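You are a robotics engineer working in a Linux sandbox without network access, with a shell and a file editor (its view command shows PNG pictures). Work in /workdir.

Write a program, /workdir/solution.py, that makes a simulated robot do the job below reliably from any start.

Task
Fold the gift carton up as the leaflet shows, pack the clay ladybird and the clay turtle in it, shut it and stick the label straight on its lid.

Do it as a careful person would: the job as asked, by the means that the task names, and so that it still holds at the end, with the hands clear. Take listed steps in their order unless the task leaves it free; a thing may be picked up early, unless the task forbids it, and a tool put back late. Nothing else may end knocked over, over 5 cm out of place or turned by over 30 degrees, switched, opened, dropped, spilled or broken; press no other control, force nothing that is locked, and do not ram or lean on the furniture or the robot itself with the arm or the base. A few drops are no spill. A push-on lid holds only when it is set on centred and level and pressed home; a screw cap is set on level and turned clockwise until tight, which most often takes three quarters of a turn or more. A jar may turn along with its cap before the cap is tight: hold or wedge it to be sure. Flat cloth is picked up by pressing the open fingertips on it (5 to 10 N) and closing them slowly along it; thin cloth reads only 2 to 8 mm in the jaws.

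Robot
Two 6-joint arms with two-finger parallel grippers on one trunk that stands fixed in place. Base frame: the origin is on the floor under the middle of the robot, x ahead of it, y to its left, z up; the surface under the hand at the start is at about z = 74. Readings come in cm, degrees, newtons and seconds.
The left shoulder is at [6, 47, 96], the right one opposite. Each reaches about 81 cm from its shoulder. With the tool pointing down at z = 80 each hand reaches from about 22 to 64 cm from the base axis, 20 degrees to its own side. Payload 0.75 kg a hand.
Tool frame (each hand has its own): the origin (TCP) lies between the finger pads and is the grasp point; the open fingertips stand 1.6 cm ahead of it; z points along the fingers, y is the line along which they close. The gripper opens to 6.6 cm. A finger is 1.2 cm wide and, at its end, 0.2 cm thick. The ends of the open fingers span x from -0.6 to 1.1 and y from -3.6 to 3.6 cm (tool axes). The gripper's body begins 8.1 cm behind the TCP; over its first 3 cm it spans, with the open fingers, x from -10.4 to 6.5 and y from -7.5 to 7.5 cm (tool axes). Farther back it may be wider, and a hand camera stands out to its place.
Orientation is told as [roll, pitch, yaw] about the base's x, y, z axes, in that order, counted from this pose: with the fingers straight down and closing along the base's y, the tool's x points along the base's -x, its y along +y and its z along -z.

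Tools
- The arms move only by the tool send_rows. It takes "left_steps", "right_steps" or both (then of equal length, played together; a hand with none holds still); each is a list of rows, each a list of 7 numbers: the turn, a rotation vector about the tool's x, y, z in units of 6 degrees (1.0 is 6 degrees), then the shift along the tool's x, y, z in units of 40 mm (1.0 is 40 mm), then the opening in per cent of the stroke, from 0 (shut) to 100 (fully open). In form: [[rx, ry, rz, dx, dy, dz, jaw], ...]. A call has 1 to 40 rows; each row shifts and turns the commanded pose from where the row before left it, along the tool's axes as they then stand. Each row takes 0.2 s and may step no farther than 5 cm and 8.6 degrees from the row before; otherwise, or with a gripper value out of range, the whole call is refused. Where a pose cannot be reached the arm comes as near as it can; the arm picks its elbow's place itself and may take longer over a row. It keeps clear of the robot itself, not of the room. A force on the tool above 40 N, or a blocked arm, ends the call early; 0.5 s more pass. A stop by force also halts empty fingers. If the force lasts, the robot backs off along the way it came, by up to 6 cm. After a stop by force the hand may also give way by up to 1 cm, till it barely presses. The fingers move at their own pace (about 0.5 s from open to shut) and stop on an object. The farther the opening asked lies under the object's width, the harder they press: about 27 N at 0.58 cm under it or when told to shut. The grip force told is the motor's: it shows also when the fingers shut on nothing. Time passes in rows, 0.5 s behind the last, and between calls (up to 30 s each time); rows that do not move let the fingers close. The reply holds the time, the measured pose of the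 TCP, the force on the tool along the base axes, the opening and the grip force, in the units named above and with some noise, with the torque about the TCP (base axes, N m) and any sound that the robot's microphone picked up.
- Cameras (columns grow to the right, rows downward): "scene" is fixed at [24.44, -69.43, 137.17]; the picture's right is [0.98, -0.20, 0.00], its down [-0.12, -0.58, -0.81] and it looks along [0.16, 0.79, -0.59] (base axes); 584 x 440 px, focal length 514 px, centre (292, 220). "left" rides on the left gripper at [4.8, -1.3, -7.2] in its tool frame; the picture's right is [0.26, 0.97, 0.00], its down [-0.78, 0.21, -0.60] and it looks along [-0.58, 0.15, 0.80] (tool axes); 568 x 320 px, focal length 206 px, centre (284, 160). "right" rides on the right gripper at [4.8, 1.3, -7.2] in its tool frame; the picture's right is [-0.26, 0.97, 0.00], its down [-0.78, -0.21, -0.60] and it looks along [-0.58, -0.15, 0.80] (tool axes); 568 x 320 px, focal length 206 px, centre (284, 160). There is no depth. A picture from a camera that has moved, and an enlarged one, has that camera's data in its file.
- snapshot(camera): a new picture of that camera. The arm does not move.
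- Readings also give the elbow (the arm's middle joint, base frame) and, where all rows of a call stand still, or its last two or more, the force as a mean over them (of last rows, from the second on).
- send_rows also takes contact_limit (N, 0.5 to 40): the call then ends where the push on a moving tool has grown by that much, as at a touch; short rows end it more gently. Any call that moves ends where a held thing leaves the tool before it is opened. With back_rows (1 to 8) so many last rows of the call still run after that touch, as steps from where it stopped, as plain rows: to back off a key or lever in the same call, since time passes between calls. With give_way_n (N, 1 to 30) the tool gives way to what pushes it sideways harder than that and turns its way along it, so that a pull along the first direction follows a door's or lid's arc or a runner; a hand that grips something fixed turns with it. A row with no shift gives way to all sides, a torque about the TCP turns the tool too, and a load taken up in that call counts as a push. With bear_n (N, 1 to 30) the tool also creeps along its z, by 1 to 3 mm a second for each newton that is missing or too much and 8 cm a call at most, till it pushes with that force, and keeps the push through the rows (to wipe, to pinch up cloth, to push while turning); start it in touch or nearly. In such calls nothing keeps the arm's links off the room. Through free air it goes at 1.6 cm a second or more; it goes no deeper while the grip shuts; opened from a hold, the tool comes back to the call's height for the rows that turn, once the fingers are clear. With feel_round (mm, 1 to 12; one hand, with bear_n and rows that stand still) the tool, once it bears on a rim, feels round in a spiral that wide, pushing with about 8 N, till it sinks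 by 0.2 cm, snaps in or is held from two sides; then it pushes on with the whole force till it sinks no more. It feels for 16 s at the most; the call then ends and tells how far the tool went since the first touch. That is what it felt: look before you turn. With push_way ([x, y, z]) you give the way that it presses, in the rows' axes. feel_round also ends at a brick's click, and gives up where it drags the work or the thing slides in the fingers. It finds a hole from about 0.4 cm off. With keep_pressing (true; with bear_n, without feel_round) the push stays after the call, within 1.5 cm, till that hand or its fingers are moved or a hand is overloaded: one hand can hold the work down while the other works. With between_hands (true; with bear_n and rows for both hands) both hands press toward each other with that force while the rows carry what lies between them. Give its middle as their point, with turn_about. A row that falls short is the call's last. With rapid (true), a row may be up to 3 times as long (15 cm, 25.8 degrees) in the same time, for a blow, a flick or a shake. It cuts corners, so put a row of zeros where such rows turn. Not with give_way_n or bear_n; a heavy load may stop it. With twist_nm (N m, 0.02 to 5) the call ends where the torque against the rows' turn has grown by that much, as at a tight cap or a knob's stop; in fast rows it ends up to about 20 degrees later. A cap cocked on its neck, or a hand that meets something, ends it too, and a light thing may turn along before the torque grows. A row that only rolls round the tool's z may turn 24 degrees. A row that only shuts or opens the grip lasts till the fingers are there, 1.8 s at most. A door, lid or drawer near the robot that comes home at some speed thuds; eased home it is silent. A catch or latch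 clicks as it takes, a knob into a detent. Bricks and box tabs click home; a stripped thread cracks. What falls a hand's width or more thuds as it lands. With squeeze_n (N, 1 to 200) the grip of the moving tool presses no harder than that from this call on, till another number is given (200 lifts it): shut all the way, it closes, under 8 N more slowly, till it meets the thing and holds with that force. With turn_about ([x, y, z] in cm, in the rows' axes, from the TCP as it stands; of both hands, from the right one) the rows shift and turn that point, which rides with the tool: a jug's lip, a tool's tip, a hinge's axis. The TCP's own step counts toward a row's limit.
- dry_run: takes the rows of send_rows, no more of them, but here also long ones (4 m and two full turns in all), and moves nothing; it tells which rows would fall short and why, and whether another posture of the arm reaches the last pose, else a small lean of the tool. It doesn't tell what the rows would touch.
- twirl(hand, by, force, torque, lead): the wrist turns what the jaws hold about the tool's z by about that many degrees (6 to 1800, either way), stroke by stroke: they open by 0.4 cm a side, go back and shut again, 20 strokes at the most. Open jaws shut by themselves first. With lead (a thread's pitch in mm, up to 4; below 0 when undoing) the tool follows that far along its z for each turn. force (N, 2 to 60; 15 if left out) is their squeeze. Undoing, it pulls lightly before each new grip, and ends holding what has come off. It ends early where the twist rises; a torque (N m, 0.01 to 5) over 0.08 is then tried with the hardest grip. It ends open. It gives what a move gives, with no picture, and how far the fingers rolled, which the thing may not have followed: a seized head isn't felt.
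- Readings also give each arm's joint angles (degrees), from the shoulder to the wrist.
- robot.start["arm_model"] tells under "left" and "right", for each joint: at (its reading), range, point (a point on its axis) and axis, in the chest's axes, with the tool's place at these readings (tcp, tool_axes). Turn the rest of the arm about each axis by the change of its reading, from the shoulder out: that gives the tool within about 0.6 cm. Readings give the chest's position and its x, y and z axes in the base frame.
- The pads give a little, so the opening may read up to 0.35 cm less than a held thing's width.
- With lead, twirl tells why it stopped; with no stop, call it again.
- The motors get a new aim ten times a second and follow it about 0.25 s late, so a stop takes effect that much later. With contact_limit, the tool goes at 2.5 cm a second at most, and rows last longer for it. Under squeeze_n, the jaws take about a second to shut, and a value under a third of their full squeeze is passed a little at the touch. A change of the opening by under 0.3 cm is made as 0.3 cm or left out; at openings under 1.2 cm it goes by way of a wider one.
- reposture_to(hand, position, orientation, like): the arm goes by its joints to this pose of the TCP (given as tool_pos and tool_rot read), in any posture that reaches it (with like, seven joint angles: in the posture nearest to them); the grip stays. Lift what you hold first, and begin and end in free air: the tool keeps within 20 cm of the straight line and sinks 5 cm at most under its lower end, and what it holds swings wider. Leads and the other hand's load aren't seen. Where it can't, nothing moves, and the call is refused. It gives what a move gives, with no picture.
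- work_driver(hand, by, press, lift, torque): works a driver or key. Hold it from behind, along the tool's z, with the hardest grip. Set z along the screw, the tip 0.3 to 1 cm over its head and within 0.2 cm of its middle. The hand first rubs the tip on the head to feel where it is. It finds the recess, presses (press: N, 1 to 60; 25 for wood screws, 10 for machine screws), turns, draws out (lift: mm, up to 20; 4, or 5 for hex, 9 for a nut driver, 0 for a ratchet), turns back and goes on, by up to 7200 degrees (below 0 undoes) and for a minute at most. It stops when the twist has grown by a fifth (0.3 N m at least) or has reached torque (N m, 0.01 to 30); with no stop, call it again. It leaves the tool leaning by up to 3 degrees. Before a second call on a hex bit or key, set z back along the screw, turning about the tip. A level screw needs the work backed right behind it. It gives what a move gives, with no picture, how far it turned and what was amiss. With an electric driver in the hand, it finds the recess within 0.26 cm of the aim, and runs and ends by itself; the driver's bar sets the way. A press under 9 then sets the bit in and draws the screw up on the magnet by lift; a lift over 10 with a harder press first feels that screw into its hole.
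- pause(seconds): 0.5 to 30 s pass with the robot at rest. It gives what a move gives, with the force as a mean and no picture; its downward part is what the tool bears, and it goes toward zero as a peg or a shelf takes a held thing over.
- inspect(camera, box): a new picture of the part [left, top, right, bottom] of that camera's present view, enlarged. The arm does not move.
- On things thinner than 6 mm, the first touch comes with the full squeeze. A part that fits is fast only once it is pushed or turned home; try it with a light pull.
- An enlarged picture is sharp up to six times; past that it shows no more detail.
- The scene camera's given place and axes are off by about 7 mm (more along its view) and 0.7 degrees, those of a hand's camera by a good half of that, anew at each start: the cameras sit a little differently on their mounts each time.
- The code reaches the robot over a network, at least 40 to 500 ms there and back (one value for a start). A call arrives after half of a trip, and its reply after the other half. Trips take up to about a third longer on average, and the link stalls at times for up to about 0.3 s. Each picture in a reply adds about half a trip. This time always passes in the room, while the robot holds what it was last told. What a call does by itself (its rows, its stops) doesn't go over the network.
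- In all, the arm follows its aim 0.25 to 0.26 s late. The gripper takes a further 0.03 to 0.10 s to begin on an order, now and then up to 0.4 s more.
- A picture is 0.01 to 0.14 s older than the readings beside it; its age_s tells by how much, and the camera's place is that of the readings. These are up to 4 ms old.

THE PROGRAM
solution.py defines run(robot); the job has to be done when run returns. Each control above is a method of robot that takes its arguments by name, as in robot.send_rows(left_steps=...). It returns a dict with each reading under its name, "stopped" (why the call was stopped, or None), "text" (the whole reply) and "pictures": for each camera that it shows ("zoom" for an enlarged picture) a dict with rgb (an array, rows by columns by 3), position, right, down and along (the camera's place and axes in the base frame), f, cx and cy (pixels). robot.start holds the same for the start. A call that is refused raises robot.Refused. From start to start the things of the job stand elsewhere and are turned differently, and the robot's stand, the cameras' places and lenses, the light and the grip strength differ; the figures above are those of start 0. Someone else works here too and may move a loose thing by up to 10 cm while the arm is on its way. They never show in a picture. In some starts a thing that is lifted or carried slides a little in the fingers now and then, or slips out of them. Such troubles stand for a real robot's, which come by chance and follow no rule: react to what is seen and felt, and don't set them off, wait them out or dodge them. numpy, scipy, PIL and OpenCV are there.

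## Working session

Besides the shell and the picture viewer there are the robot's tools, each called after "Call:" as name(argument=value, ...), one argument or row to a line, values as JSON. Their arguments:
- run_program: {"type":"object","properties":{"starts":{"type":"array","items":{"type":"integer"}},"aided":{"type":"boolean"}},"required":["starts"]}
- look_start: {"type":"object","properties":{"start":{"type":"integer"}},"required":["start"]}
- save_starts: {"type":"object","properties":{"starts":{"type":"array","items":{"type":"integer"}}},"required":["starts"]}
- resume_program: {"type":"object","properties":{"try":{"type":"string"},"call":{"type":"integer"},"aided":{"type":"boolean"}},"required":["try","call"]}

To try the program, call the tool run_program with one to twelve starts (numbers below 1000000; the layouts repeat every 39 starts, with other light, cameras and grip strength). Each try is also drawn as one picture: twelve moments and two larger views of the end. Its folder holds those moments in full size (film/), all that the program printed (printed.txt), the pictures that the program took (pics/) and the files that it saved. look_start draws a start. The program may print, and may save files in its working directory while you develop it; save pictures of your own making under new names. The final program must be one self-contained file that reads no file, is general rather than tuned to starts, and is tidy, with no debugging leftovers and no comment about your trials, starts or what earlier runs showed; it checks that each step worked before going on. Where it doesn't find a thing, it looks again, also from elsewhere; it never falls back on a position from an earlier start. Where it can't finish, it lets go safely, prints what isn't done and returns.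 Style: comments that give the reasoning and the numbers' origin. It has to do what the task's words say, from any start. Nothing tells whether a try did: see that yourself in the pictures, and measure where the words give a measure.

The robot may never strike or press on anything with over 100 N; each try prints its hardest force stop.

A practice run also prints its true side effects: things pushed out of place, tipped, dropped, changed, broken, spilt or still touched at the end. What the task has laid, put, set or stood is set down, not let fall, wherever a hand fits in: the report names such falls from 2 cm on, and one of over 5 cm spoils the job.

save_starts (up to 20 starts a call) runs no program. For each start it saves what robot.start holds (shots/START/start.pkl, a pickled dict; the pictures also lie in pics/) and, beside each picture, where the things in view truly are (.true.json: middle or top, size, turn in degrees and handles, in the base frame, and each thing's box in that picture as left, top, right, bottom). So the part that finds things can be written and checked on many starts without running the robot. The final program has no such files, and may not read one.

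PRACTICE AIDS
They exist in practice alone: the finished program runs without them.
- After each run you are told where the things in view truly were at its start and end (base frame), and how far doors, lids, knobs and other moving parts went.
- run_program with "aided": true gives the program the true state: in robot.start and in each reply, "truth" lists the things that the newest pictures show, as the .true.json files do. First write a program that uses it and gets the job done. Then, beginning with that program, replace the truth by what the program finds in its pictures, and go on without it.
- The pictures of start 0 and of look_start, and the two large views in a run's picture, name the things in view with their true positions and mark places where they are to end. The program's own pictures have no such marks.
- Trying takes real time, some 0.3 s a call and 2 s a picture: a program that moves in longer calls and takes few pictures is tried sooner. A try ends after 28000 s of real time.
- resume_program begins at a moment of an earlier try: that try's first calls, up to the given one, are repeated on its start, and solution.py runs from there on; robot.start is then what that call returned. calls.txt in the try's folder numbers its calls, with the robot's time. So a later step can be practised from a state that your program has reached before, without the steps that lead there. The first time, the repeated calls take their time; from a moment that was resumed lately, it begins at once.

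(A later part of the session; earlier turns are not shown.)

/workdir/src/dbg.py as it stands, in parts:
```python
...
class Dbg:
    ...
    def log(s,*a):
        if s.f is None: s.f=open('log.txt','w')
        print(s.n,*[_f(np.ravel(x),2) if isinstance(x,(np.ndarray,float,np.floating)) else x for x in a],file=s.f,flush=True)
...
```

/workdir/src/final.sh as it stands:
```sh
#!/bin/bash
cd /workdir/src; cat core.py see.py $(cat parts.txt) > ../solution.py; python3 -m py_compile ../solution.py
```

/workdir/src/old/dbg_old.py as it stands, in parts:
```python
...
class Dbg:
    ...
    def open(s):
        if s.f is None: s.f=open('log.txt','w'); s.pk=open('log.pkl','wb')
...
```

```bash
cd /workdir; cat dev/marg.py; cat src/dbg.py; ls runs/072_start57/my | head; sed -n 80,88p runs/072_start57/log.txt | cut -c1-200
```

```text
# marg.py glob : margins of critical steps from logs (true angles are carried forward)
import sys,glob,re,numpy as np
for R in sorted(glob.glob('/workdir/runs/'+sys.argv[1])):
    A={}; out=[]; tk=[]; ge=0
    for l in open(R+'/log.txt'):
        A.update({k:int(v) for k,v in re.findall(r' ([a-z]+)=(-?\d+)\b',l) if k!='t'})
        w=l.split()[1]
        if w=='get_under_ear+9': ge+=1
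        if 'STEP fold_side right' in l: out.append('w%d/%d'%(A.get('fw',0),A.get('bw',0)))
        if w.startswith('latch_side+7'): h=l.split()[2][0]; out.append('%s%d(%d/%d)'%(h,A.get(h+'wt',0),A['fw'],A['bw']) if h=='r' else 'l%d'%A.get('lwt',0))
        if 'STEP pack ladybird' in l: out.append('rims %d/%d'%(A['rwt'],A['lwt']))
        if w.startswith('shut_lid') and 40<A.get('lid',0)<66:
            a,t=np.radians([A['lid'],A['lid']+A['tf']]); tk.append('%d/%d:%.1f,%.1f'%(A['lid'],A['tf'],4.9-9.5*np.sin(a)-5.3*np.sin(t)+4.6,.1+9.5*np.cos(a)+5.3*np.cos(t)))
    F=re.findall(r'F[lr]=(\d+)',open(R+'/log.txt').read())
    print(R.split('/')[-1].replace('start',''),'ear x%d'%ge,*out,'|',*tk[-3:],'| F',max(F+['0']))

import pickle, os, time, copy, sys
NAMES={'front':'front wall','back':'back wall','lid':'lid','tuck':'tuck flap'}
for _s in HANDS: NAMES.update({_s+' front ear':_s+' front ear',_s+' back ear':_s+' back ear',_s+' wing':_s+' lid wing',_s+' outer':_s+' outer wall',_s+' rim':_s+' wall top',_s+' inner':_s+' inner wall'})
def _ab(k): return ''.join(w[0] for w in k.split()) if ' ' in k else k
def _f(v,k=1): return ' '.join('%.*f'%(k,x) for x in v)
def plain(o):
    if type(o).__name__ in('Arm','Pose','Frame','Carton','Camera','Hands','Bench'):
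        return {'__c':type(o).__name__,**{k:plain(v) for k,v in o.__dict__.items() if k not in('robot','reply','sight')}}
    if isinstance(o,dict): return {k:plain(v) for k,v in o.items()}
    if isinstance(o,(list,tuple)): return type(o)(plain(v) for v in o)
    if isinstance(o,np.ndarray) and o.ndim==3 and o.size>1e4: return cv2.imencode('.png',np.clip(o+.5,0,255).astype(np.uint8))[1].tobytes()
    return o
def rich(o):
    if isinstance(o,dict) and '__c' in o:
        c=globals()[o['__c']]; x=c.__new__(c); x.__dict__.update({k:rich(v) for k,v in o.items() if k!='__c'}); return x
    if isinstance(o,dict): return {k:rich(v) for k,v in o.items()}
    if isinstance(o,(list,tuple)): return type(o)(rich(v) for v in o)
    if isinstance(o,bytes): return cv2.imdecode(np.frombuffer(o,np.uint8),1).astype(np.float32)
    return o
def true_place(now):
    c=now.get('gift carton')
    ys=[atan2(v['axis'][1],v['axis'][0]) for k,v in now.items() if k in('front wall','back wall','left outer wall','right outer wall') and 'axis' in v]
    if c: return vec(*c['centre'],(c['yaw']+135)%90-45 if 'yaw' in c else np.mean([(y+45)%90-45 for y in ys]),c.get('tilt',0))
class Dbg:
    def __init__(s): s.n=0; s.truth={}; s.now={}; s.f=None; s.last={}; s.resume=None; s.stop=None; s.bench=None; s.exp=None
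    def log(s,*a):
        if s.f is None: s.f=open('log.txt','w')
        print(s.n,*[_f(np.ravel(x),2) if isinstance(x,(np.ndarray,float,np.floating)) else x for x in a],file=s.f,flush=True)
    def where(s):
        f=sys._getframe(1); out=[]
        while f and len(out)<1:
            n=f.f_code.co_name
            if n[0] not in'_<' and n not in('play','move','swing','turn_joints','jaws','settle','call','look','where','state','require','take_hold'): out.append('%s+%d'%(n,f.f_lineno-f.f_code.co_firstlineno))
            f=f.f_back
        return '<'.join(out)
    def note(s,kind,r):
        s.now={t['name'].replace('gift carton ',''):t for t in r.get('truth',[])}; s.truth.update(s.now)
        if kind not in('snapshot','inspect','start'):
            e=[l for l in r['text'].split('\n') if not l.startswith(('left_','right_','clock','chest','left joints','right joints','stops so far'))]
            if e: s.log('!!',' / '.join(e)[:230])
        if kind!='start':
            for c in r.get('pictures',{}).values(): cv2.imwrite('my/%03d.jpg'%s.n,c['rgb'][:,:,::-1])
    def state(s,H,hs):
        F=s.bench.carton.frame if s.bench and s.bench.carton else Frame(0,0,0)
        A={_ab(k):t['now'] for k,t in sorted(s.now.items()) if 'now' in t}
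        ch={k:v for k,v in A.items() if abs(v-s.last.get(k,0))>1.5}; s.last.update(ch)
        t=' '.join('%s=%.0f'%kv for kv in ch.items()); c=true_place(s.now)
        if c is not None and np.any(abs(c-s.last.get('C',0))>(.15,.15,.15,1,1)): s.last['C']=c; t+=' C[%s]'%_f(c)
        s.log(s.where(),*['%s[%s|%s|g%.2f]'%(h[0],_f(F.local(H.pose(h).p)),_f(H.lag(h)),H.reply[h+'_finger_gap']) for h in hs],t,*['F%s=%.0f'%(h[0],np.linalg.norm(H.reply[h+'_ft_force'])) for h in HANDS if np.linalg.norm(H.reply[h+'_ft_force'])>30])
    def save(s,kind,**d): pickle.dump(plain(dict(d,truth=s.now,alltruth=s.truth,n=s.n,where=s.where())),open('my/%s_%03d.pkl'%(kind,s.n),'wb'))
DBG=Dbg()
def hook():
    os.makedirs('my',exist_ok=True)
    def wrap(c,name):
        def deco(f):
            o=getattr(c,name) if not isinstance(c,dict) else c[name]
            def _w(*a,**k): return f(o,*a,**k)
            c.__setitem__(name,_w) if isinstance(c,dict) else setattr(c,name,_w)
        return deco
    G=globals()
    @wrap(Hands,'call')
    def _(o,H,control,**kw):
        DBG.n+=1
        try: r=o(H,control,**kw)
        except H.robot.Refused as e: DBG.log('!! REFUSED',control,str(e)[:200]); raise
        DBG.note(control,r); return r
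    @wrap(Hands,'play')
    def _(o,H,ways,*a,**k):
        try: o(H,ways,*a,**k)
        finally: DBG.state(H,list(ways))
    @wrap(Hands,'jaws')
    def _(o,H,h,*a,**k):
        r=o(H,h,*a,**k); DBG.state(H,[h]); return r
    def _up(s,*a): Exception.__init__(s,*a); DBG.log('##',type(s).__name__,DBG.where(),str(a[0])[:200])
    Upset.__init__=Failed.__init__=_up
    @wrap(Sight,'carton')
    def _(o,S,guess,loose=(),*a,**k):
        t=time.process_time(); K=o(S,guess,loose,*a,**k); c=true_place(DBG.now)
        DBG.log('>> fit %.1fs'%(time.process_time()-t),_f(K.frame.numbers[:3]),'moved',_f((K.frame.numbers-guess.frame.numbers)[:3]),'' if c is None else 'err '+_f(K.frame.numbers[:3]-c[[0,1,3]],2),'mis %.3f'%S.misfit(K),
                *['%s %.0f/%.0f'%(_ab(n),K.angles[n],DBG.truth.get(NAMES[n],{}).get('now',-99)) for n in loose])
        DBG.save('fit',cameras=S.cameras,guess=guess,loose=list(loose),found=K); return K
    @wrap(G,'see_hanging')
    def _(o,B,front):
        om=Sight.misfit
        def mf(S,K):
            m=om(S,K); c=true_place(DBG.now); F=K.frame
            DBG.log('>> hang',_f([*F.origin,atan2(F.R[1,0],F.R[0,0]),acos(F.R[2,2])]),'true',c is not None and _f(c),'back %.0f/%.0f mis %.3f'%(K.angles['back'],DBG.truth.get('back wall',{}).get('now',-99),m))
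            DBG.save('hang',cameras=S.cameras,found=K,guess=K,loose=[],hand=B.hands.pose('right')); return m
        Sight.misfit=mf
        try: r=o(B,front)
        finally: Sight.misfit=om
        DBG.log('>> slip',_f(r[0])); return r
    @wrap(G,'find_animal')
    def _(o,c,name,*a):
        r=o(c,name,*a); t=DBG.truth.get('clay '+name)
        DBG.log('>>',name,r[0] and _f(r[0].numbers[:3]),r[1],t and 'true '+_f([*t['centre'],t.get('yaw',0)])); DBG.save('animal',camera=c,name=name); return r
    @wrap(G,'find_label')
    def _(o,c,plane,reach):
        r=o(c,plane,reach); t=DBG.truth.get('label'); DBG.log('>> label',r,t and 'true '+_f([*plane.local(vec(*t['centre'])),t.get('yaw',0)+90-plane.yaw],2)); DBG.save('label',camera=c,plane=plane,reach=reach); return r
    @wrap(Bench,'attempt')
    def _(o,B,step,*a):
        DBG.bench=B; name=' '.join((step.__name__,)+a); DBG.log('== STEP',name,'t=%.0f'%B.hands.reply['clock'],time.strftime('%T')); DBG.save('state',bench=B,step=name)
        if name==DBG.stop: raise Failed('debug stop')
        return o(B,step,*a)
    if DBG.resume:
        if isinstance(DBG.resume[1],str):
            run=DBG.resume[0]+'_start'+re.search(r'start(\d+)',os.getcwd())[1]
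            DBG.resume=run,int(re.search(r'(\d+) == STEP '+DBG.resume[1],open('/workdir/runs/%s/log.txt'%run).read())[1])
        d=rich(pickle.load(open('/workdir/runs/%s/my/state_%03d.pkl'%DBG.resume,'rb'))); DBG.n=d['n']; DBG.truth=d['alltruth']
        if not DBG.exp: STEPS[:]=STEPS[[' '.join((s[1].__name__,)+s[2:]) for s in STEPS].index(d['step']):]
        def _init(B,robot):
            B.__dict__.update(d['bench'].__dict__); B.hands.robot=robot; B.hands.reply=robot.start; B.sight=None,None
            if DBG.exp:
                STEPS[:]=[('exp',DBG.exp)]
                for h,a in B.hands.arms.items():
                    a.stay(robot.start); a.gap=0 if robot.start[h+'_finger_force']>2 else robot.start[h+'_finger_gap']
                B.hands.pin_commands()
        Bench.__init__=_init
_run=run
def run(robot):
    hook(); DBG.note('start',robot.start); _run(robot); DBG.log('== END t=%.0f'%DBG.bench.hands.reply['clock'],time.strftime('%T'))
004.jpg
005.jpg
007.jpg
008.jpg
011.jpg
012.jpg
015.jpg
016.jpg
019.jpg
020.jpg
103 survey+4 l[11.8 16.2 42.1|0.0 -0.2 0.0|g6.60] 
105 survey+4 l[-0.1 18.4 21.7|-0.1 -0.0 -0.0|g6.60] r[0.4 -18.4 24.2|0.3 -0.0 2.5|g6.60] 
107 >> fit 0.1s 35.4 0.4 3.8 moved -0.2 -0.8 3.9 err -0.05 -0.15 -1.25 mis 0.010 front 84/84 back 80/79
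108 press_floor+3 l[-0.6 -0.4 10.0|-0.0 0.0 -0.2|g0.00] 
109 press_floor+4 l[-0.0 -1.2 0.2|-0.0 0.3 -0.2|g0.00] 
111 fold_ear+14 r[13.2 -29.5 37.0|-0.2 -0.7 2.4|g0.00] 
113 fold_ear+14 r[-7.4 -13.4 9.2|0.0 0.4 -0.5|g0.00] 
114 fold_ear+15 r[-7.5 -12.8 4.9|-0.1 -0.2 0.0|g0.00] 
115 fold_ear+16 r[-4.6 -8.5 2.3|0.3 -0.3 -0.4|g5.54] rfe=88
```

```bash
cd /workdir/src; cat see.py carton.py eyes.py
```

```text
# ---------------------------------------------------------------------------------------------
# Pictures
# ---------------------------------------------------------------------------------------------

class Camera:
    """A picture with the place of the camera that took it."""

    def __init__(self, picture):
        self.rgb = np.asarray(picture["rgb"], np.float32)
        self.p = vec(*picture["position"])
        u, _, v = np.linalg.svd(np.stack([picture["right"], picture["down"], picture["along"]], 1))
        self.R = u @ v
        self.f = float(picture["f"])
        self.centre = vec(picture["cx"], picture["cy"]) - 0.5
        self.joints = None
        self.hidden = np.zeros(self.rgb.shape[:2], np.uint8)

    def project(self, points, place=None):
        p, R = place or (self.p, self.R)
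        local = (points - p) @ R
        return self.centre + self.f * local[..., :2] / np.maximum(local[..., 2:], 1e-3)

    def rays(self, pixels):
        pixels = np.asarray(pixels, float)
        return np.concatenate([(pixels - self.centre) / self.f, np.ones(pixels.shape[:-1] + (1,))], -1) @ self.R.T

    def on_level(self, pixels, z):
        rays = self.rays(pixels)
        return self.p + rays * (z - self.p[2]) / rays[..., 2:]

    def colours(self, pixels):
        """Colours at a two-dimensional array of pixels; black outside the picture."""
        pixels = np.clip(pixels, -10, 5000).astype(np.float32)
        return cv2.remap(self.rgb, pixels[..., 0], pixels[..., 1], cv2.INTER_LINEAR)

    def mask(self, solids):
        """The pixels that show any of these convex solids, each given by its corners."""
        mask = np.zeros(self.rgb.shape[:2], np.uint8)
        corners = np.clip(np.round(16 * self.project(np.concatenate(solids))), -1e5, 1e5).astype(np.int32)
        for part in np.split(corners, np.cumsum([len(solid) for solid in solids[:-1]])):
            cv2.fillConvexPoly(mask, cv2.convexHull(part), 1, shift=4)
        return mask


def finger_hulls(pose):
    """The fingers as wedges, a little too large: they grow from 1 by 0.2 cm to 5.5 by 2.2 cm over 6.5 cm."""
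    corners = [(x, y, 0.15) for x in (-0.7, 0.7) for y in (-0.15, 0.4)]
    corners += [(x, y, -6.5) for x in (-3.3, 3.0) for y in (0, 3.2)]
    return [((corners + vec(0, pose.gap / 2, 0)) * vec(1, s, 1)) @ pose.R.T + pose.p for s in (1, -1)]


def is_pink(colours):
    r, g, b = np.moveaxis(colours, -1, 0)
    return (r > 1.17 * g) & (r < 2.1 * g) & (b > 0.88 * g) & (r > 1.05 * b) & (r > 40)


def is_blue(colours):
    r, g, b = np.moveaxis(colours, -1, 0)
    return (b > 1.15 * r) & (g > 1.03 * r) & (b > 35)


# ---------------------------------------------------------------------------------------------
# The flat blank, which is also the target that the arms are calibrated on
# ---------------------------------------------------------------------------------------------

BOARD = 74.6
CARD = 0.3
CARD_COLOUR = vec(1.40, 1, 1.03)  # red and blue against green, in a camera without a cast
HALF_OUTLINE = [
    (-9.65, 0), (-9.96, 0.75), (-10.7, 1.08), (-10.7, 8.1), (-10.5, 8.15), (-10.4, 10.05), (-8.95, 12.48),
    (-5.6, 12.48), (-5.17, 12.05), (-5.0, 12.05), (-5.0, 14.35), (-4.58, 14.4), (-4.25, 20.62), (-1.05, 20.62),
    (-0.8, 20.95), (0.8, 20.95), (1.05, 20.62), (4.25, 20.62), (4.58, 14.4), (5.0, 14.35), (5.0, 12.05),
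    (5.17, 12.05), (5.6, 12.48), (8.95, 12.48), (10.45, 10.05), (10.6, 8.2), (10.85, 8.1), (10.95, 7.3),
    (11.2, 8.2), (11.55, 9.0), (12.05, 9.7), (12.85, 10.55), (14.15, 11.6), (15.0, 12.22), (17.9, 12.22),
    (19.65, 7.35), (20.3, 7.35), (20.4, 6.8), (23.5, 6.8), (24.2, 6.65), (24.93, 6.15), (25.43, 5.4), (25.6, 4.7)]
OUTLINE = np.array(HALF_OUTLINE + [(x, -y) for x, y in HALF_OUTLINE[:0:-1]])


class Frame:
    """The carton's place: origin on the board under the middle of its floor, x towards the lid, y to the left."""

    def __init__(self, x, y, yaw, tilt=0.0, lift=0.0):
        """In a hand, the carton may be lifted, and tilted about its back crease so that its front rises."""
        self.x, self.y, self.yaw, self.tilt, self.lift = x, y, yaw, tilt, lift
        self.R = rot_z(yaw) @ rot_y(tilt)
        self.origin = vec(x, y, BOARD + lift) + (rot_z(yaw) - self.R) @ vec(4.9, 0, CARD / 2)

    @property
    def numbers(self):
        return vec(self.x, self.y, self.yaw, self.tilt, self.lift)

    def point(self, local):
        return np.asarray(local, float) @ self.R.T + self.origin

    def local(self, point):
        return (point - self.origin) @ self.R

    def pose(self, local, R, gap=0.0, push=(0, 0, 0)):
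        return Pose(self.point(local), self.R @ R, gap, self.R @ push)


def outline_marks():
    """Points every 3.5 mm along the straight parts of the blank's upper edge, with their outward normals."""
    points, normals = [], []
    for a, b in zip(OUTLINE, np.roll(OUTLINE, -1, 0)):
        length = np.linalg.norm(b - a)
        if length > 0.75:
            along = (b - a) / length
            for s in np.linspace(0.3, length - 0.3, int(length / 0.35)):
                points.append([*(a + s * along), CARD])
                normals.append([-along[1], along[0], 0])
    return np.array(points), np.array(normals)


MARKS, MARK_NORMALS = outline_marks()


def find_blank(cameras):
    """Matches the blank's shape, pink with blue around it, on a plan view made from the pictures."""
    cell = 0.5
    xs, ys = np.arange(-5, 85, cell), np.arange(-60, 60, cell)
    grid = np.stack([*np.meshgrid(xs, ys), np.full((len(ys), len(xs)), BOARD + CARD)], -1)
    seen = [camera.colours(camera.project(grid)) for camera in cameras]
    plan = np.clip(sum(1.0 * is_pink(colours) - 1.0 * is_blue(colours) for colours in seen), -1, 1)
    best = 0.0, None
    for yaw in range(-20, 21, 2):
        shape = np.zeros((121, 121), np.uint8)
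        cv2.fillPoly(shape, [np.round(OUTLINE @ rot_z(yaw)[:2, :2].T / cell + 60).astype(np.int32)], 1)
        template = 2.0 * shape - cv2.dilate(shape, np.ones((13, 13), np.uint8))
        scores = cv2.matchTemplate(plan.astype(np.float32), template.astype(np.float32), cv2.TM_CCORR)
        row, column = np.unravel_index(scores.argmax(), scores.shape)
        score = scores.max() / np.abs(template).sum()
        if score > best[0]:
            best = score, Frame(xs[column + 60], ys[row + 60], yaw)
    return best[1] if best[0] > 0.25 else None


def blank_edges(camera, place, frame, reach):
    """Seeks the step from pink to blue within so many pixels of each mark: (which marks, where, normals)."""
    points, normals = frame.point(MARKS), MARK_NORMALS @ frame.R.T
    pixels = camera.project(points, place)
    across = (camera.project(points + 0.05 * np.cross(normals, UP), place) - pixels)[:, ::-1] * vec(1, -1)
    across /= np.linalg.norm(across, axis=1, keepdims=True) + 1e-9
    across *= np.sign((across * (camera.project(points + 0.05 * normals, place) - pixels)).sum(1))[:, None]
    steps = np.arange(-reach - 5, reach + 5.1, 0.5)
    colours = camera.colours(pixels[:, None] + steps[None, :, None] * across[:, None])
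    fall = -ndimage.gaussian_filter1d(colours[..., 0] - 0.5 * colours[..., 2], 1.5, axis=1, order=1)
    pink, blue = is_pink(colours), is_blue(colours)
    fits = np.roll(pink, 5, 1) & np.roll(pink, 8, 1) & ~np.roll(pink, -8, 1)
    fits &= np.roll(blue, -6, 1) | np.roll(blue, -10, 1)
    fits[:, :10] = fits[:, -10:] = False
    scores = np.where(fits, fall, 0) * np.exp(-0.5 * (steps / reach) ** 2)
    found = np.flatnonzero(scores.max(1) > 1.5)
    peak = scores.argmax(1)[found]
    before, at, after = (fall[found, peak + k] for k in (-1, 0, 1))
    offset = steps[peak] + 0.5 * np.clip(0.5 * (before - after) / (before - 2 * at + after - 1e-9), -1, 1)
    return found, pixels[found] + offset[:, None] * across[found], across[found]


def edge_misses(camera, place, frame, edges):
    found, pixels, across = edges
    return ((camera.project(frame.point(MARKS[found]), place) - pixels) * across).sum(1)


def locate_camera(camera, frame):
    """The camera's place as the blank's outline shows it, and the edges; None where the outline does not fit."""
    starts = [(camera.p, camera.R)]
    seeming = find_blank([camera])
    if seeming is not None:
        starts.append((frame.point(seeming.local(camera.p)), frame.R @ seeming.R.T @ camera.R))
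    best = 60, None
    for p, R in starts:
        def place(x):
            return p + x[:3], rot_vec(x[3:]) @ R

        x = np.zeros(6)
        for reach in (30, 20, 12, 6, 3, 3):
            edges = blank_edges(camera, place(x), frame, reach)
            stiffness = vec(1, 1, 1, 0.4, 0.4, 0.4) * reach / 10
            x = least_squares(lambda x: np.r_[edge_misses(camera, place(x), frame, edges), x * stiffness], x,
                              loss="cauchy", f_scale=reach / 6, max_nfev=20).x
        close = abs(edge_misses(camera, place(x), frame, edges)) < 0.8
        if close.sum() > best[0] and close.mean() > 0.7:
            best = close.sum(), (place(x), edges)
    return best[1]


# The corners of the open fingertips that stand highest in a hand camera's picture, in the tool frame.
FINGER_CORNERS = np.array([[0.78, -3.38, 1.6], [0.78, 3.38, 1.6]])


def finger_corners(cameras, arm):
    """The fingers are what stays dark in all of a hand's pictures; returns the pixels of their corners."""
    bright = np.percentile([camera.rgb[..., 0] for camera in cameras], 85, axis=0).astype(np.float32)
    corners = []
    for guess, inward in zip(cameras[0].project(FINGER_CORNERS, arm.mount), (1, -1)):
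        left, top = np.round(guess).astype(int) - 40
        patch = cv2.resize(bright[top:top + 80, left:left + 80], None, fx=4, fy=4, interpolation=cv2.INTER_CUBIC)
        dark = patch < 0.5 * (np.percentile(patch, 2) + np.percentile(patch, 70))
        labels, count = ndimage.label(dark)
        rows, columns = np.nonzero(labels == 1 + np.argmax(ndimage.sum(dark, labels, range(1, count + 1))))
        k = np.argmin(rows - 0.4 * inward * columns)
        corners.append(vec(left, top) + (vec(columns[k], rows[k]) - 1.5) / 4)
    return np.array(corners)


# The spread to be expected of Arm.errors, from the robot's description.
ERROR_SPREAD = np.repeat([1.5, 2.5, 0.4, 0.4, 0.2, 0.4], 3)


def fit_arms(hands, frame, views, corners=None):
    """Fits both arms' errors and the blank's place to all (hand, camera, edges) at once; returns the place."""
    def misses(x):
        errors = dict(zip(HANDS, x[3:].reshape(2, 18)))
        # Neighbouring marks share their errors, so each counts for much less than its 0.3 pixel of noise.
        parts = [edge_misses(camera, hands.arms[hand].camera_at(camera.joints, errors[hand]), Frame(*x[:3]), edges)
                 for hand, camera, edges in views]
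        parts = [0.5 * np.sign(part) * np.sqrt(np.log1p(part ** 2) + 0.05 * part ** 2) for part in parts]
        for hand, e in errors.items():
            parts.append(e / ERROR_SPREAD)
            if corners:
                p, R = hands.arms[hand].mount
                camera = next(view[1] for view in views if view[0] == hand)
                miss = camera.project(FINGER_CORNERS, (p + e[6:9], rot_vec(e[9:12]) @ R)) - corners[hand]
                parts.append(2.0 * miss.ravel())
        return np.concatenate(parts)

    x = least_squares(misses, np.r_[frame.x, frame.y, frame.yaw, *(hands.arms[hand].errors for hand in HANDS)],
                      max_nfev=25).x
    for hand, errors in zip(HANDS, x[3:].reshape(2, 18)):
        hands.arms[hand].errors = errors
    return Frame(*x[:3])


# Views of the blank for the left hand (mirrored for the right): fingertips' place, heading against the arm's
# own, lean and roll. They differ in every joint, so that each joint's zero shows.
SURVEY = [((0, 6, 13), 0, 15, 0), ((8, 13, 12), 0, 35, -80), ((7, 3, 11), -25, 30, -130),
          ((2, 17, 10), -50, 30, -20), ((1, 4, 11), 35, 35, 60), ((6, 14, 14), 0, 0, -60)]


def calibrate(hands):
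    """Finds the blank, and from pictures of it how far the arms and cameras are from what they read."""
    hands.pin_commands()
    frame = find_blank([Camera(picture) for picture in hands.robot.start["pictures"].values()])
    if frame is None:
        hands.swing({hand: Pose(vec(30, 14 * SIDE[hand], 102), aim(0, -15), STROKE) for hand in HANDS})
        frame = find_blank([hands.look(name) for name in ("left", "right", "scene")])
    if frame is None:
        raise Failed("the flat carton was not found")
    views, pictures = [], {hand: [] for hand in HANDS}
    for index in range(len(SURVEY)):
        poses = {}
        for hand in HANDS:
            # The right hand takes the views in the opposite order: one hand is out while the other is in.
            (x, y, z), heading, lean, roll = SURVEY[index if hand == "left" else -1 - index]
            p = frame.point((x, y * SIDE[hand], z))
            poses[hand] = Pose(p, aim(hands.arms[hand].heading_to(p) + heading * SIDE[hand], lean, roll * SIDE[hand]),
                               STROKE)
            while not hands.arms[hand].reaches(poses[hand]) and abs(poses[hand].p[1]) < 40:
                poses[hand] = poses[hand].shifted(vec(0, SIDE[hand], 0))
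        hands.swing(poses)
        for hand in HANDS:
            camera = hands.look(hand)
            pictures[hand].append(camera)
            located = locate_camera(camera, frame)
            if located:
                views.append((hand, camera, located[1]))
        if index in (0, 2) and views:
            frame = fit_arms(hands, frame, views)
    if any(sum(view[0] == hand for view in views) < 3 for hand in HANDS):
        raise Failed("the hands' cameras did not see the flat carton well enough")
    frame = fit_arms(hands, frame, views, {hand: finger_corners(pictures[hand], hands.arms[hand]) for hand in HANDS})
    for hand in HANDS:
        card = np.concatenate([camera.colours((pixels - 4 * across)[None])[0]
                               for name, camera, (_, pixels, across) in views if name == hand])
        card = card[card[:, 1] > 10]
        hands.arms[hand].balance = (CARD_COLOUR / np.median(card / card[:, 1:2], axis=0)).astype(np.float32)
    return frame


# ---------------------------------------------------------------------------------------------
# The carton as stiff panels on creases
# ---------------------------------------------------------------------------------------------

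class Panel:
    """A panel of the flat blank: the panel that carries it, its crease and its outline."""

    def __init__(self, parent, out, crease, corners):
        self.parent = parent
        self.out = vec(*out, 0)
        self.axis = np.cross(self.out, UP)
        self.pivot = crease * self.out + CARD / 2 * UP
        corners = np.array(corners, float)
        if cv2.contourArea(corners.astype(np.float32), oriented=True) < 0:
            corners = corners[::-1]
        self.corners = np.c_[corners, np.full(len(corners), CARD / 2)]
        self.solid = np.r_[self.corners - CARD / 2 * UP, self.corners + CARD / 2 * UP]


def make_panels():
    def about_x(half):
        return half + [(x, -y) for x, y in half[::-1] if y]

    def about_y(half):
        return half + [(-x, y) for x, y in half[::-1]]

    ear = [(5.1, 8.0), (5.17, 12.05), (5.6, 12.48), (8.95, 12.48), (10.42, 10.05), (10.55, 8.0)]
    wing = [(10.95, 7.2), (11.2, 8.2), (11.55, 9.0), (12.05, 9.7), (12.85, 10.55), (15.0, 12.22), (17.9, 12.22),
            (19.7, 7.2)]
    panels = {
        "floor": Panel(None, (1, 0), 0, about_x([(-4.9, 8.3), (4.9, 8.3)])),
        "front": Panel("floor", (-1, 0), 4.9,
                       about_x([(-4.9, 8.1), (-10.7, 8.1), (-10.7, 1.08), (-9.96, 0.75), (-9.65, 0)])),
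        "back": Panel("floor", (1, 0), 4.9, about_x([(4.9, 8.1), (10.8, 8.1)])),
        "lid": Panel("back", (1, 0), 10.8, about_x([(10.8, 7.3), (20.3, 7.3)])),
        "tuck": Panel("lid", (1, 0), 20.3,
                      about_x([(20.3, 6.8), (23.5, 6.8), (24.2, 6.65), (24.93, 6.15), (25.43, 5.4), (25.6, 4.7)]))}
    for side, s in SIDE.items():
        for name, parent, crease, corners in (
                ("front ear", "front", 8.0, [(-x, y) for x, y in ear]),
                ("back ear", "back", 8.0, ear),
                ("wing", "lid", 7.2, wing),
                ("outer", "floor", 8.3, about_y([(5.0, 8.3), (5.0, 14.2)])),
                ("rim", side + " outer", 14.2, about_y([(4.58, 14.2), (4.56, 14.87)])),
                ("inner", side + " rim", 14.87, about_y([(4.56, 14.87), (4.25, 20.62), (1.05, 20.62), (0.8, 20.95)]))):
            panels[side + " " + name] = Panel(parent, (0, s), crease, [(x, s * y) for x, y in corners])
    return panels


PANELS = make_panels()


class Carton:
    """Where the carton stands and how far each crease is folded."""

    def __init__(self, frame, angles=None):
        self.frame = frame
        self.angles = {**dict.fromkeys(PANELS, 0.0), **(angles or {})}

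    def folded(self, angles):
        return Carton(self.frame, {**self.angles, **angles})

    def place(self, name):
        """(R, t) that take a point of the flat blank to where its panel now holds it, in the carton's frame."""
        panel = PANELS[name]
        if panel.parent is None:
            return np.eye(3), np.zeros(3)
        R, t = self.place(panel.parent)
        fold = rot_vec(panel.axis * self.angles[name])
        return R @ fold, t + R @ (panel.pivot - fold @ panel.pivot)

    def spot(self, name, x, y, off=0.0):
        """A point of a panel, so far off its middle plane towards the carton's inside."""
        R, t = self.place(name)
        return R @ vec(x, y, CARD / 2 + off) + t

    def moved(self, *place):
        return Carton(Frame(*place), self.angles)

    def solids(self):
        """All panels' corners in the carton's frame."""
        places = {name: self.place(name) for name in PANELS}
        return [PANELS[name].solid @ R.T + t for name, (R, t) in places.items()]


# ---------------------------------------------------------------------------------------------
# Finding the half-made carton, the animals and the label in the hand cameras' pictures
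# ---------------------------------------------------------------------------------------------

def channels(camera):
    return np.moveaxis(cv2.GaussianBlur(camera.rgb, (0, 0), 0.7), -1, 0)


def card_votes(camera):
    """For each pixel: 1 for card, -1 for what shows that no card is there. The black robot, which may hide card, has
    no vote; nor has glare, and white has little: it may be card in full light, or the label."""
    r, g, b = channels(camera)
    card = (r > 1.22 * g) & (r < 2.3 * g) & (b > 0.9 * g) & (r > 1.1 * b) & (r > 28)
    other = ~card & (((b > 1.15 * r) & (g > 1.02 * r) & (b > 30)) | (g > 70)) & (r < 0.95 * r.max())
    white = (b > 0.85 * g) & (r > 0.95 * np.maximum(g, b))
    return cv2.GaussianBlur((card - other * (1 - 0.6 * white)).astype(np.float32) * (1 - camera.hidden), (0, 0), 1.5)


def votes_under(votes, mask):
    return cv2.mean(votes, mask)[0] * cv2.countNonZero(mask)


def climb(score, start, steps, halvings):
    """Pattern search for the numbers with the highest score: steps in each while that gains, then halves the steps."""
    best, steps = np.array(start, float), np.diag(np.array(steps, float))
    top = score(best)
    for _ in range(halvings + 1):
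        for _ in range(8):
            before = best
            for step in steps:
                for trial in (best + step, best - step):
                    value = score(trial)
                    if value > top:
                        best, top = trial, value
                        break
            if best is before:
                break
        steps = steps / 2
    return best


class Sight:
    """Pictures of the carton, in which the outline of its model is matched to the card's."""

    def __init__(self, cameras):
        self.cameras = cameras
        self.votes = [card_votes(camera) for camera in cameras]

    def masks(self, frame, solids):
        """Of each panel only the face towards the camera is pink; its cut edges are grey."""
        faces = [frame.point(solid).reshape(2, -1, 3) for solid in solids]
        return [camera.mask([inner if (inner[0] - outer[0]) @ (camera.p - inner[0]) > 0 else outer
                             for outer, inner in faces]) for camera in self.cameras]

    def score(self, frame, solids):
        return sum(map(votes_under, self.votes, self.masks(frame, solids)))

    def misfit(self, carton):
        """The share of pixels in and near the model's outline that contradict it."""
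        wrong = right = 0.0
        for votes, mask in zip(self.votes, self.masks(carton.frame, carton.solids())):
            near = cv2.dilate(mask, np.ones((41, 41), np.uint8)) - mask
            right += votes_under(np.maximum(votes, 0), mask)
            wrong += votes_under(np.maximum(-votes, 0), mask) + votes_under(np.maximum(votes, 0), near)
        return (wrong + 100) / (wrong + right + 100)

    def placed(self, carton, step):
        solids, (*place, tilt, lift) = carton.solids(), carton.frame.numbers
        place = climb(lambda x: self.score(Frame(*x, tilt, lift), solids), place, (step, step, 4 * step),
                      int(np.log2(step / 0.03)))
        return carton.moved(*place, tilt, lift)

    def crease(self, carton, name, angles):
        """The one of these angles that fits best; a crease that does not show keeps near the angle expected."""
        def merit(angle):
            return self.score(carton.frame, carton.folded({name: angle}).solids()) - abs(angle - carton.angles[name])

        return carton.folded({name: float(max(angles, key=merit))})

    def carton(self, guess, loose=()):
        """The carton's place, up to a hand's width from the guess, and the angles of the loose creases."""
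        carton = self.placed(guess, 4.0)
        for name in loose:
            carton = self.crease(carton, name, range(-10, 131, 10))

        def model(x):
            return carton.moved(*x[:3]).folded(dict(zip(loose, x[3:])))

        def merit(x):
            strain = sum(abs(angle - guess.angles[name]) for name, angle in zip(loose, x[3:]))
            return self.score(Frame(*x[:3]), model(x).solids()) - strain

        if not loose:
            return carton
        return model(climb(merit, [*carton.frame.numbers[:3], *(carton.angles[name] for name in loose)],
                           [0.4, 0.4, 1.6] + [6] * len(loose), 3))


def plan_view(camera, frame, reach, cell):
    """What the camera sees of a frame's xy plane: (points in the frame, colours, which of them are in view)."""
    xs, ys = (np.arange(-half, half + cell / 2, cell) for half in reach)
    points = np.stack([*np.meshgrid(xs, ys), np.zeros((len(ys), len(xs)))], -1)
    pixels = np.clip(camera.project(frame.point(points)), -10, 5000).astype(np.float32)
    seen = cv2.remap(1 - camera.hidden, pixels[..., 0], pixels[..., 1], cv2.INTER_NEAREST) > 0
    return points, np.moveaxis(camera.colours(pixels), -1, 0), seen


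def is_red(r, g, b):
    return (r > 2.4 * g) & (r > 2.0 * b) & (r > 35)


def is_green(r, g, b):
    return (g > 1.5 * b) & (g > 0.95 * r) & (g > 22)


ANIMALS = {"ladybird": is_red, "turtle": is_green}


def disc(radius):
    return cv2.getStructuringElement(cv2.MORPH_ELLIPSE, (2 * radius + 1,) * 2)


def grown(mask, radius):
    return cv2.dilate(mask.astype(np.uint8), disc(radius)) > 0


def shrunk(mask, radius):
    return ~grown(~mask, radius)


def find_animal(camera, name):
    """The animal's middle and long axis, as a Frame, and whether all of it shows; None if it is not in view."""
    cell, table = 0.15, Frame(41, 5, 0, lift=0.7)  # a plane through the animals' widest part
    points, (r, g, b), seen = plan_view(camera, table, (23, 58), cell)
    paint = shrunk(grown(ANIMALS[name](r, g, b) & seen, 3), 3)
    labels, count = ndimage.label(grown(shrunk(paint, 4), 4))
    shells = [labels == 1 + index for index in range(count)]
    shells = [shell for shell in shells if 4 < cell ** 2 * shell.sum() < 30]  # square cm, from half hidden to seen aslant
    if not shells:
        return None, False
    # Of several, the one with most board or card round it: the table's wood has less blue than either.
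    shell = max(shells, key=lambda shell: ((b > 0.85 * g) & seen & grown(shell, 13) & ~grown(shell, 7)).sum())
    near = grown(shell, 11)
    # The turtle's head and legs are green as well; the ladybird's head is black.
    limbs = paint if name == "turtle" else (g < 0.45 * np.median(g[near & seen & ~shell])) & (b < 1.25 * r + 2)
    labels, _ = ndimage.label(shrunk(grown(shell | limbs & near & seen, 2), 2))
    body = labels == labels[shell].max()
    axis = np.linalg.eigh(np.cov(points[body][:, :2].T))[1][:, 1]
    return Frame(*table.point(points[body].mean(0))[:2], atan2(axis[1], axis[0])), seen[grown(body, 2)].all()


LABEL = np.array([(3.75, 2.5, 0), (-3.75, 2.5, 0), (-3.75, -2.5, 0), (3.75, -2.5, 0)])


def find_label(camera, plane, reach):
    """The label's (x, y, yaw) in a frame's xy plane: a red heart in the middle of a white oblong. None if not seen."""
    cell = 0.1
    points, (r, g, b), seen = plan_view(camera, plane, reach, cell)
    pale = seen & (r < 1.2 * g) & (b < 1.15 * r) & (b > 0.75 * r) & (g > 35)
    hearts, count = ndimage.label(grown(shrunk(seen & (r > 1.8 * g) & (r > 30), 2), 2))
    for heart in (hearts == 1 + index for index in range(count)):
        middle = points[heart].mean(0)
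        around = abs(np.linalg.norm(points - middle, axis=-1) - 1.6) < 0.4
        if not 0.4 < cell ** 2 * heart.sum() < 4 or pale[around].mean() < 0.5:
            continue
        # Shade leaves the paper half of its brightness; the feeder and the fingers have under a third of it.
        white = pale & (g > 0.4 * np.percentile(g[around], 80))
        white = shrunk(grown(white, 3), 3)  # over print and border
        votes = cv2.GaussianBlur(white.astype(np.float32), (0, 0), 1.2)

        def share(x, scale=1.0):
            u, v = np.meshgrid(np.linspace(-1, 1, 76), np.linspace(-1, 1, 51))
            spots = (np.stack([u, v], -1) * LABEL[0, :2] * scale) @ rot_z(x[2])[:2, :2].T + x[:2]
            return ndimage.map_coordinates(votes, ((spots + reach) / cell).T[::-1], order=1).mean()

        start = max((vec(*middle[:2], yaw) for yaw in range(-80, 91, 10)), key=share)
        best = climb(share, start, (0.3, 0.3, 4), 4)
        if share(best) > 0.7 and share(best, 1.5) < 0.65:
            return best
    return None
```

```bash
cd /workdir; python3 - <<'E'
import glob,re,collections
C=collections.Counter(); F=collections.defaultdict(list)
for R in glob.glob('runs/06[5]*/log.txt')+glob.glob('runs/072*/log.txt')+glob.glob('runs/06[0-3]*/log.txt'):
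    L=open(R).read().split('\n')
    for i,l in enumerate(L):
        if '!! stopped' in l:
            nxt=next(x for x in L[i+1:] if '!!' not in x and '##' not in x)
            C[(nxt.split()[1], nxt.split()[0]==l.split()[0], re.search(r'\): (.{20})',l)[1])]+=1
        m=re.search(r'F([lr])=(\d+)',l)
        if m: F[l.split()[1].split('+')[0]+m[1]].append(int(m[2]))
for k,v in sorted(C.items()): print(k,v)
for k,v in F.items(): print(k,len(v),sorted(v)[-8:])
E
grep -h "hardest" -r runs/064*/printed.txt | head
```

```text
('bend_wing+25', False, 'the held thing left ') 3
('both_to+6', False, 'the held thing left ') 1
('crease_flat+2', True, 'the force on the too') 1
('fold_ear+14', False, 'the force on the too') 1
('force_side+18', False, 'the force on the too') 2
('pack+10', False, 'the held thing left ') 2
('press_floor+8', False, 'the force on the too') 4
('put_in+11', False, 'the held thing left ') 1
('roll_side+16', False, 'the held thing left ') 1
('roll_side+19', False, 'the held thing left ') 6
('roll_side+25', False, 'the held thing left ') 1
('roll_side+28', False, 'the held thing left ') 5
('shut_lid+29', False, 'the held thing left ') 2
('shut_lid+36', False, 'the held thing left ') 2
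('tuck_in+27', False, 'the held thing left ') 7
pry_up_back_walll 33 [32, 32, 32, 32, 33, 33, 33, 35]
get_under_earl 39 [32, 32, 32, 32, 33, 33, 33, 34]
pry_up_back_wallr 3 [30, 31, 33]
latch_sidel 1 [33]
hold_by_sider 1 [31]
raise_flapr 2 [30, 31]
roll_sider 1 [30]
stick_labell 1 [31]
press_floorr 1 [31]
```

```bash
cd /workdir; for r in runs/072*; do awk '/STEP fold_ears left/,/STEP fold_side right/' $r/log.txt | grep -o "C\[[^]]*\]" | tr '\n' ' '; echo; done
```

```text
C[35.1 3.1 74.7 0.0 0.0] C[35.1 2.9 74.7 0.0 0.0] 
C[35.6 0.5 74.7 -1.0 0.0] 
C[36.0 0.4 74.7 0.0 0.0] 

C[36.0 9.6 74.7 0.0 0.0] C[36.0 9.4 74.7 0.0 0.0] C[36.1 9.7 74.7 -1.0 0.0] 
C[35.6 11.3 74.7 -1.0 0.0] C[35.6 11.5 74.7 -1.0 0.0] 
C[35.4 7.7 74.7 -1.0 0.0] C[35.5 7.5 74.7 -1.0 0.0] 
C[36.0 -0.1 74.7 0.0 0.0] 

C[35.5 13.5 74.7 0.0 0.0] C[35.6 13.7 74.7 0.0 0.0] 
C[35.3 1.1 74.7 1.0 0.0] C[35.4 0.5 74.7 5.0 0.0] 
C[36.2 13.8 74.7 0.0 0.0] 
```

```bash
cd /workdir; cd src; ./final.sh; cd ..; awk 'length>120{print FILENAME":"FNR": "length}' src/{core,see,carton,eyes,bench,animals,fold,lid}.py; python3 - <<'E'
import ast,re,collections
s=open('solution.py').read(); t=ast.parse(s)
names=collections.Counter(re.findall(r'[A-Za-z_]\w*',s))
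for n in ast.walk(t):
    if isinstance(n,(ast.FunctionDef,ast.ClassDef)) and names[n.name]<2: print('def',n.name)
    if isinstance(n,ast.Name) and isinstance(n.ctx,ast.Store) and names[n.id]<2: print('var',n.id)
    if isinstance(n,ast.Attribute) and isinstance(n.ctx,ast.Store) and names[n.attr]<2: print('attr',n.attr)
for f in ast.walk(t):
    if isinstance(f,ast.FunctionDef):
        st={x.id for x in ast.walk(f) if isinstance(x,ast.Name) and isinstance(x.ctx,ast.Store)}|{a.arg for a in f.args.args}
        ld={x.id for x in ast.walk(f) if isinstance(x,ast.Name) and isinstance(x.ctx,ast.Load)}
        if st-ld-{'_','self'}: print(f.name,st-ld-{'_','self'})
E
grep -n "rays\|on_level\|\*\*options" solution.py; ls start0/pics
```

```text
src/eyes.py:140: 122
src/bench.py:42: 124
src/bench.py:104: 121
src/animals.py:9: 122
src/animals.py:34: 122
src/fold.py:19: 124
src/fold.py:146: 125
src/fold.py:301: 121
src/fold.py:312: 129
src/lid.py:68: 122
src/lid.py:202: 124
src/lid.py:241: 136
def run
def on_level
316:    def play(self, ways, hold=0, **options):
332:            reply = self.call("send_rows", left_steps=rows["left"], right_steps=rows["right"], **options)
346:    def move(self, paths, speed=8.0, **options):
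357:        self.play({hand: self.arms[hand].way_along(line) for hand, line in lines.items()}, **options)
366:    def turn_joints(self, ends, gaps, speed=20.0, **options):
379:        self.play(ways, **options)
456:    def rays(self, pixels):
460:    def on_level(self, pixels, z):
461:        rays = self.rays(pixels)
462:        return self.p + rays * (z - self.p[2]) / rays[..., 2:]
000_left.json
000_left.png
000_right.json
000_right.png
000_scene.json
000_scene.png
```

```bash
cd /workdir/src; cat ed.py; ls ../bak | tail -3; diff -q core.py ../bak/072/core.py
```

```text
def sub(f,*pairs):
    f='/workdir/src/'+f; s=open(f).read()
    for a,b in zip(pairs[::2],pairs[1::2]):
        if isinstance(a,tuple):
            assert s.count(a[0])==1,(f,a[0],s.count(a[0])); i=s.index(a[0]); j=s.index(a[1],i) if a[1] else len(s); s=s[:i]+b+s[j:]
        else:
            assert s.count(a)==1,(f,a,s.count(a)); s=s.replace(a,b)
    open(f,'w').write(s)
064
065
072
```

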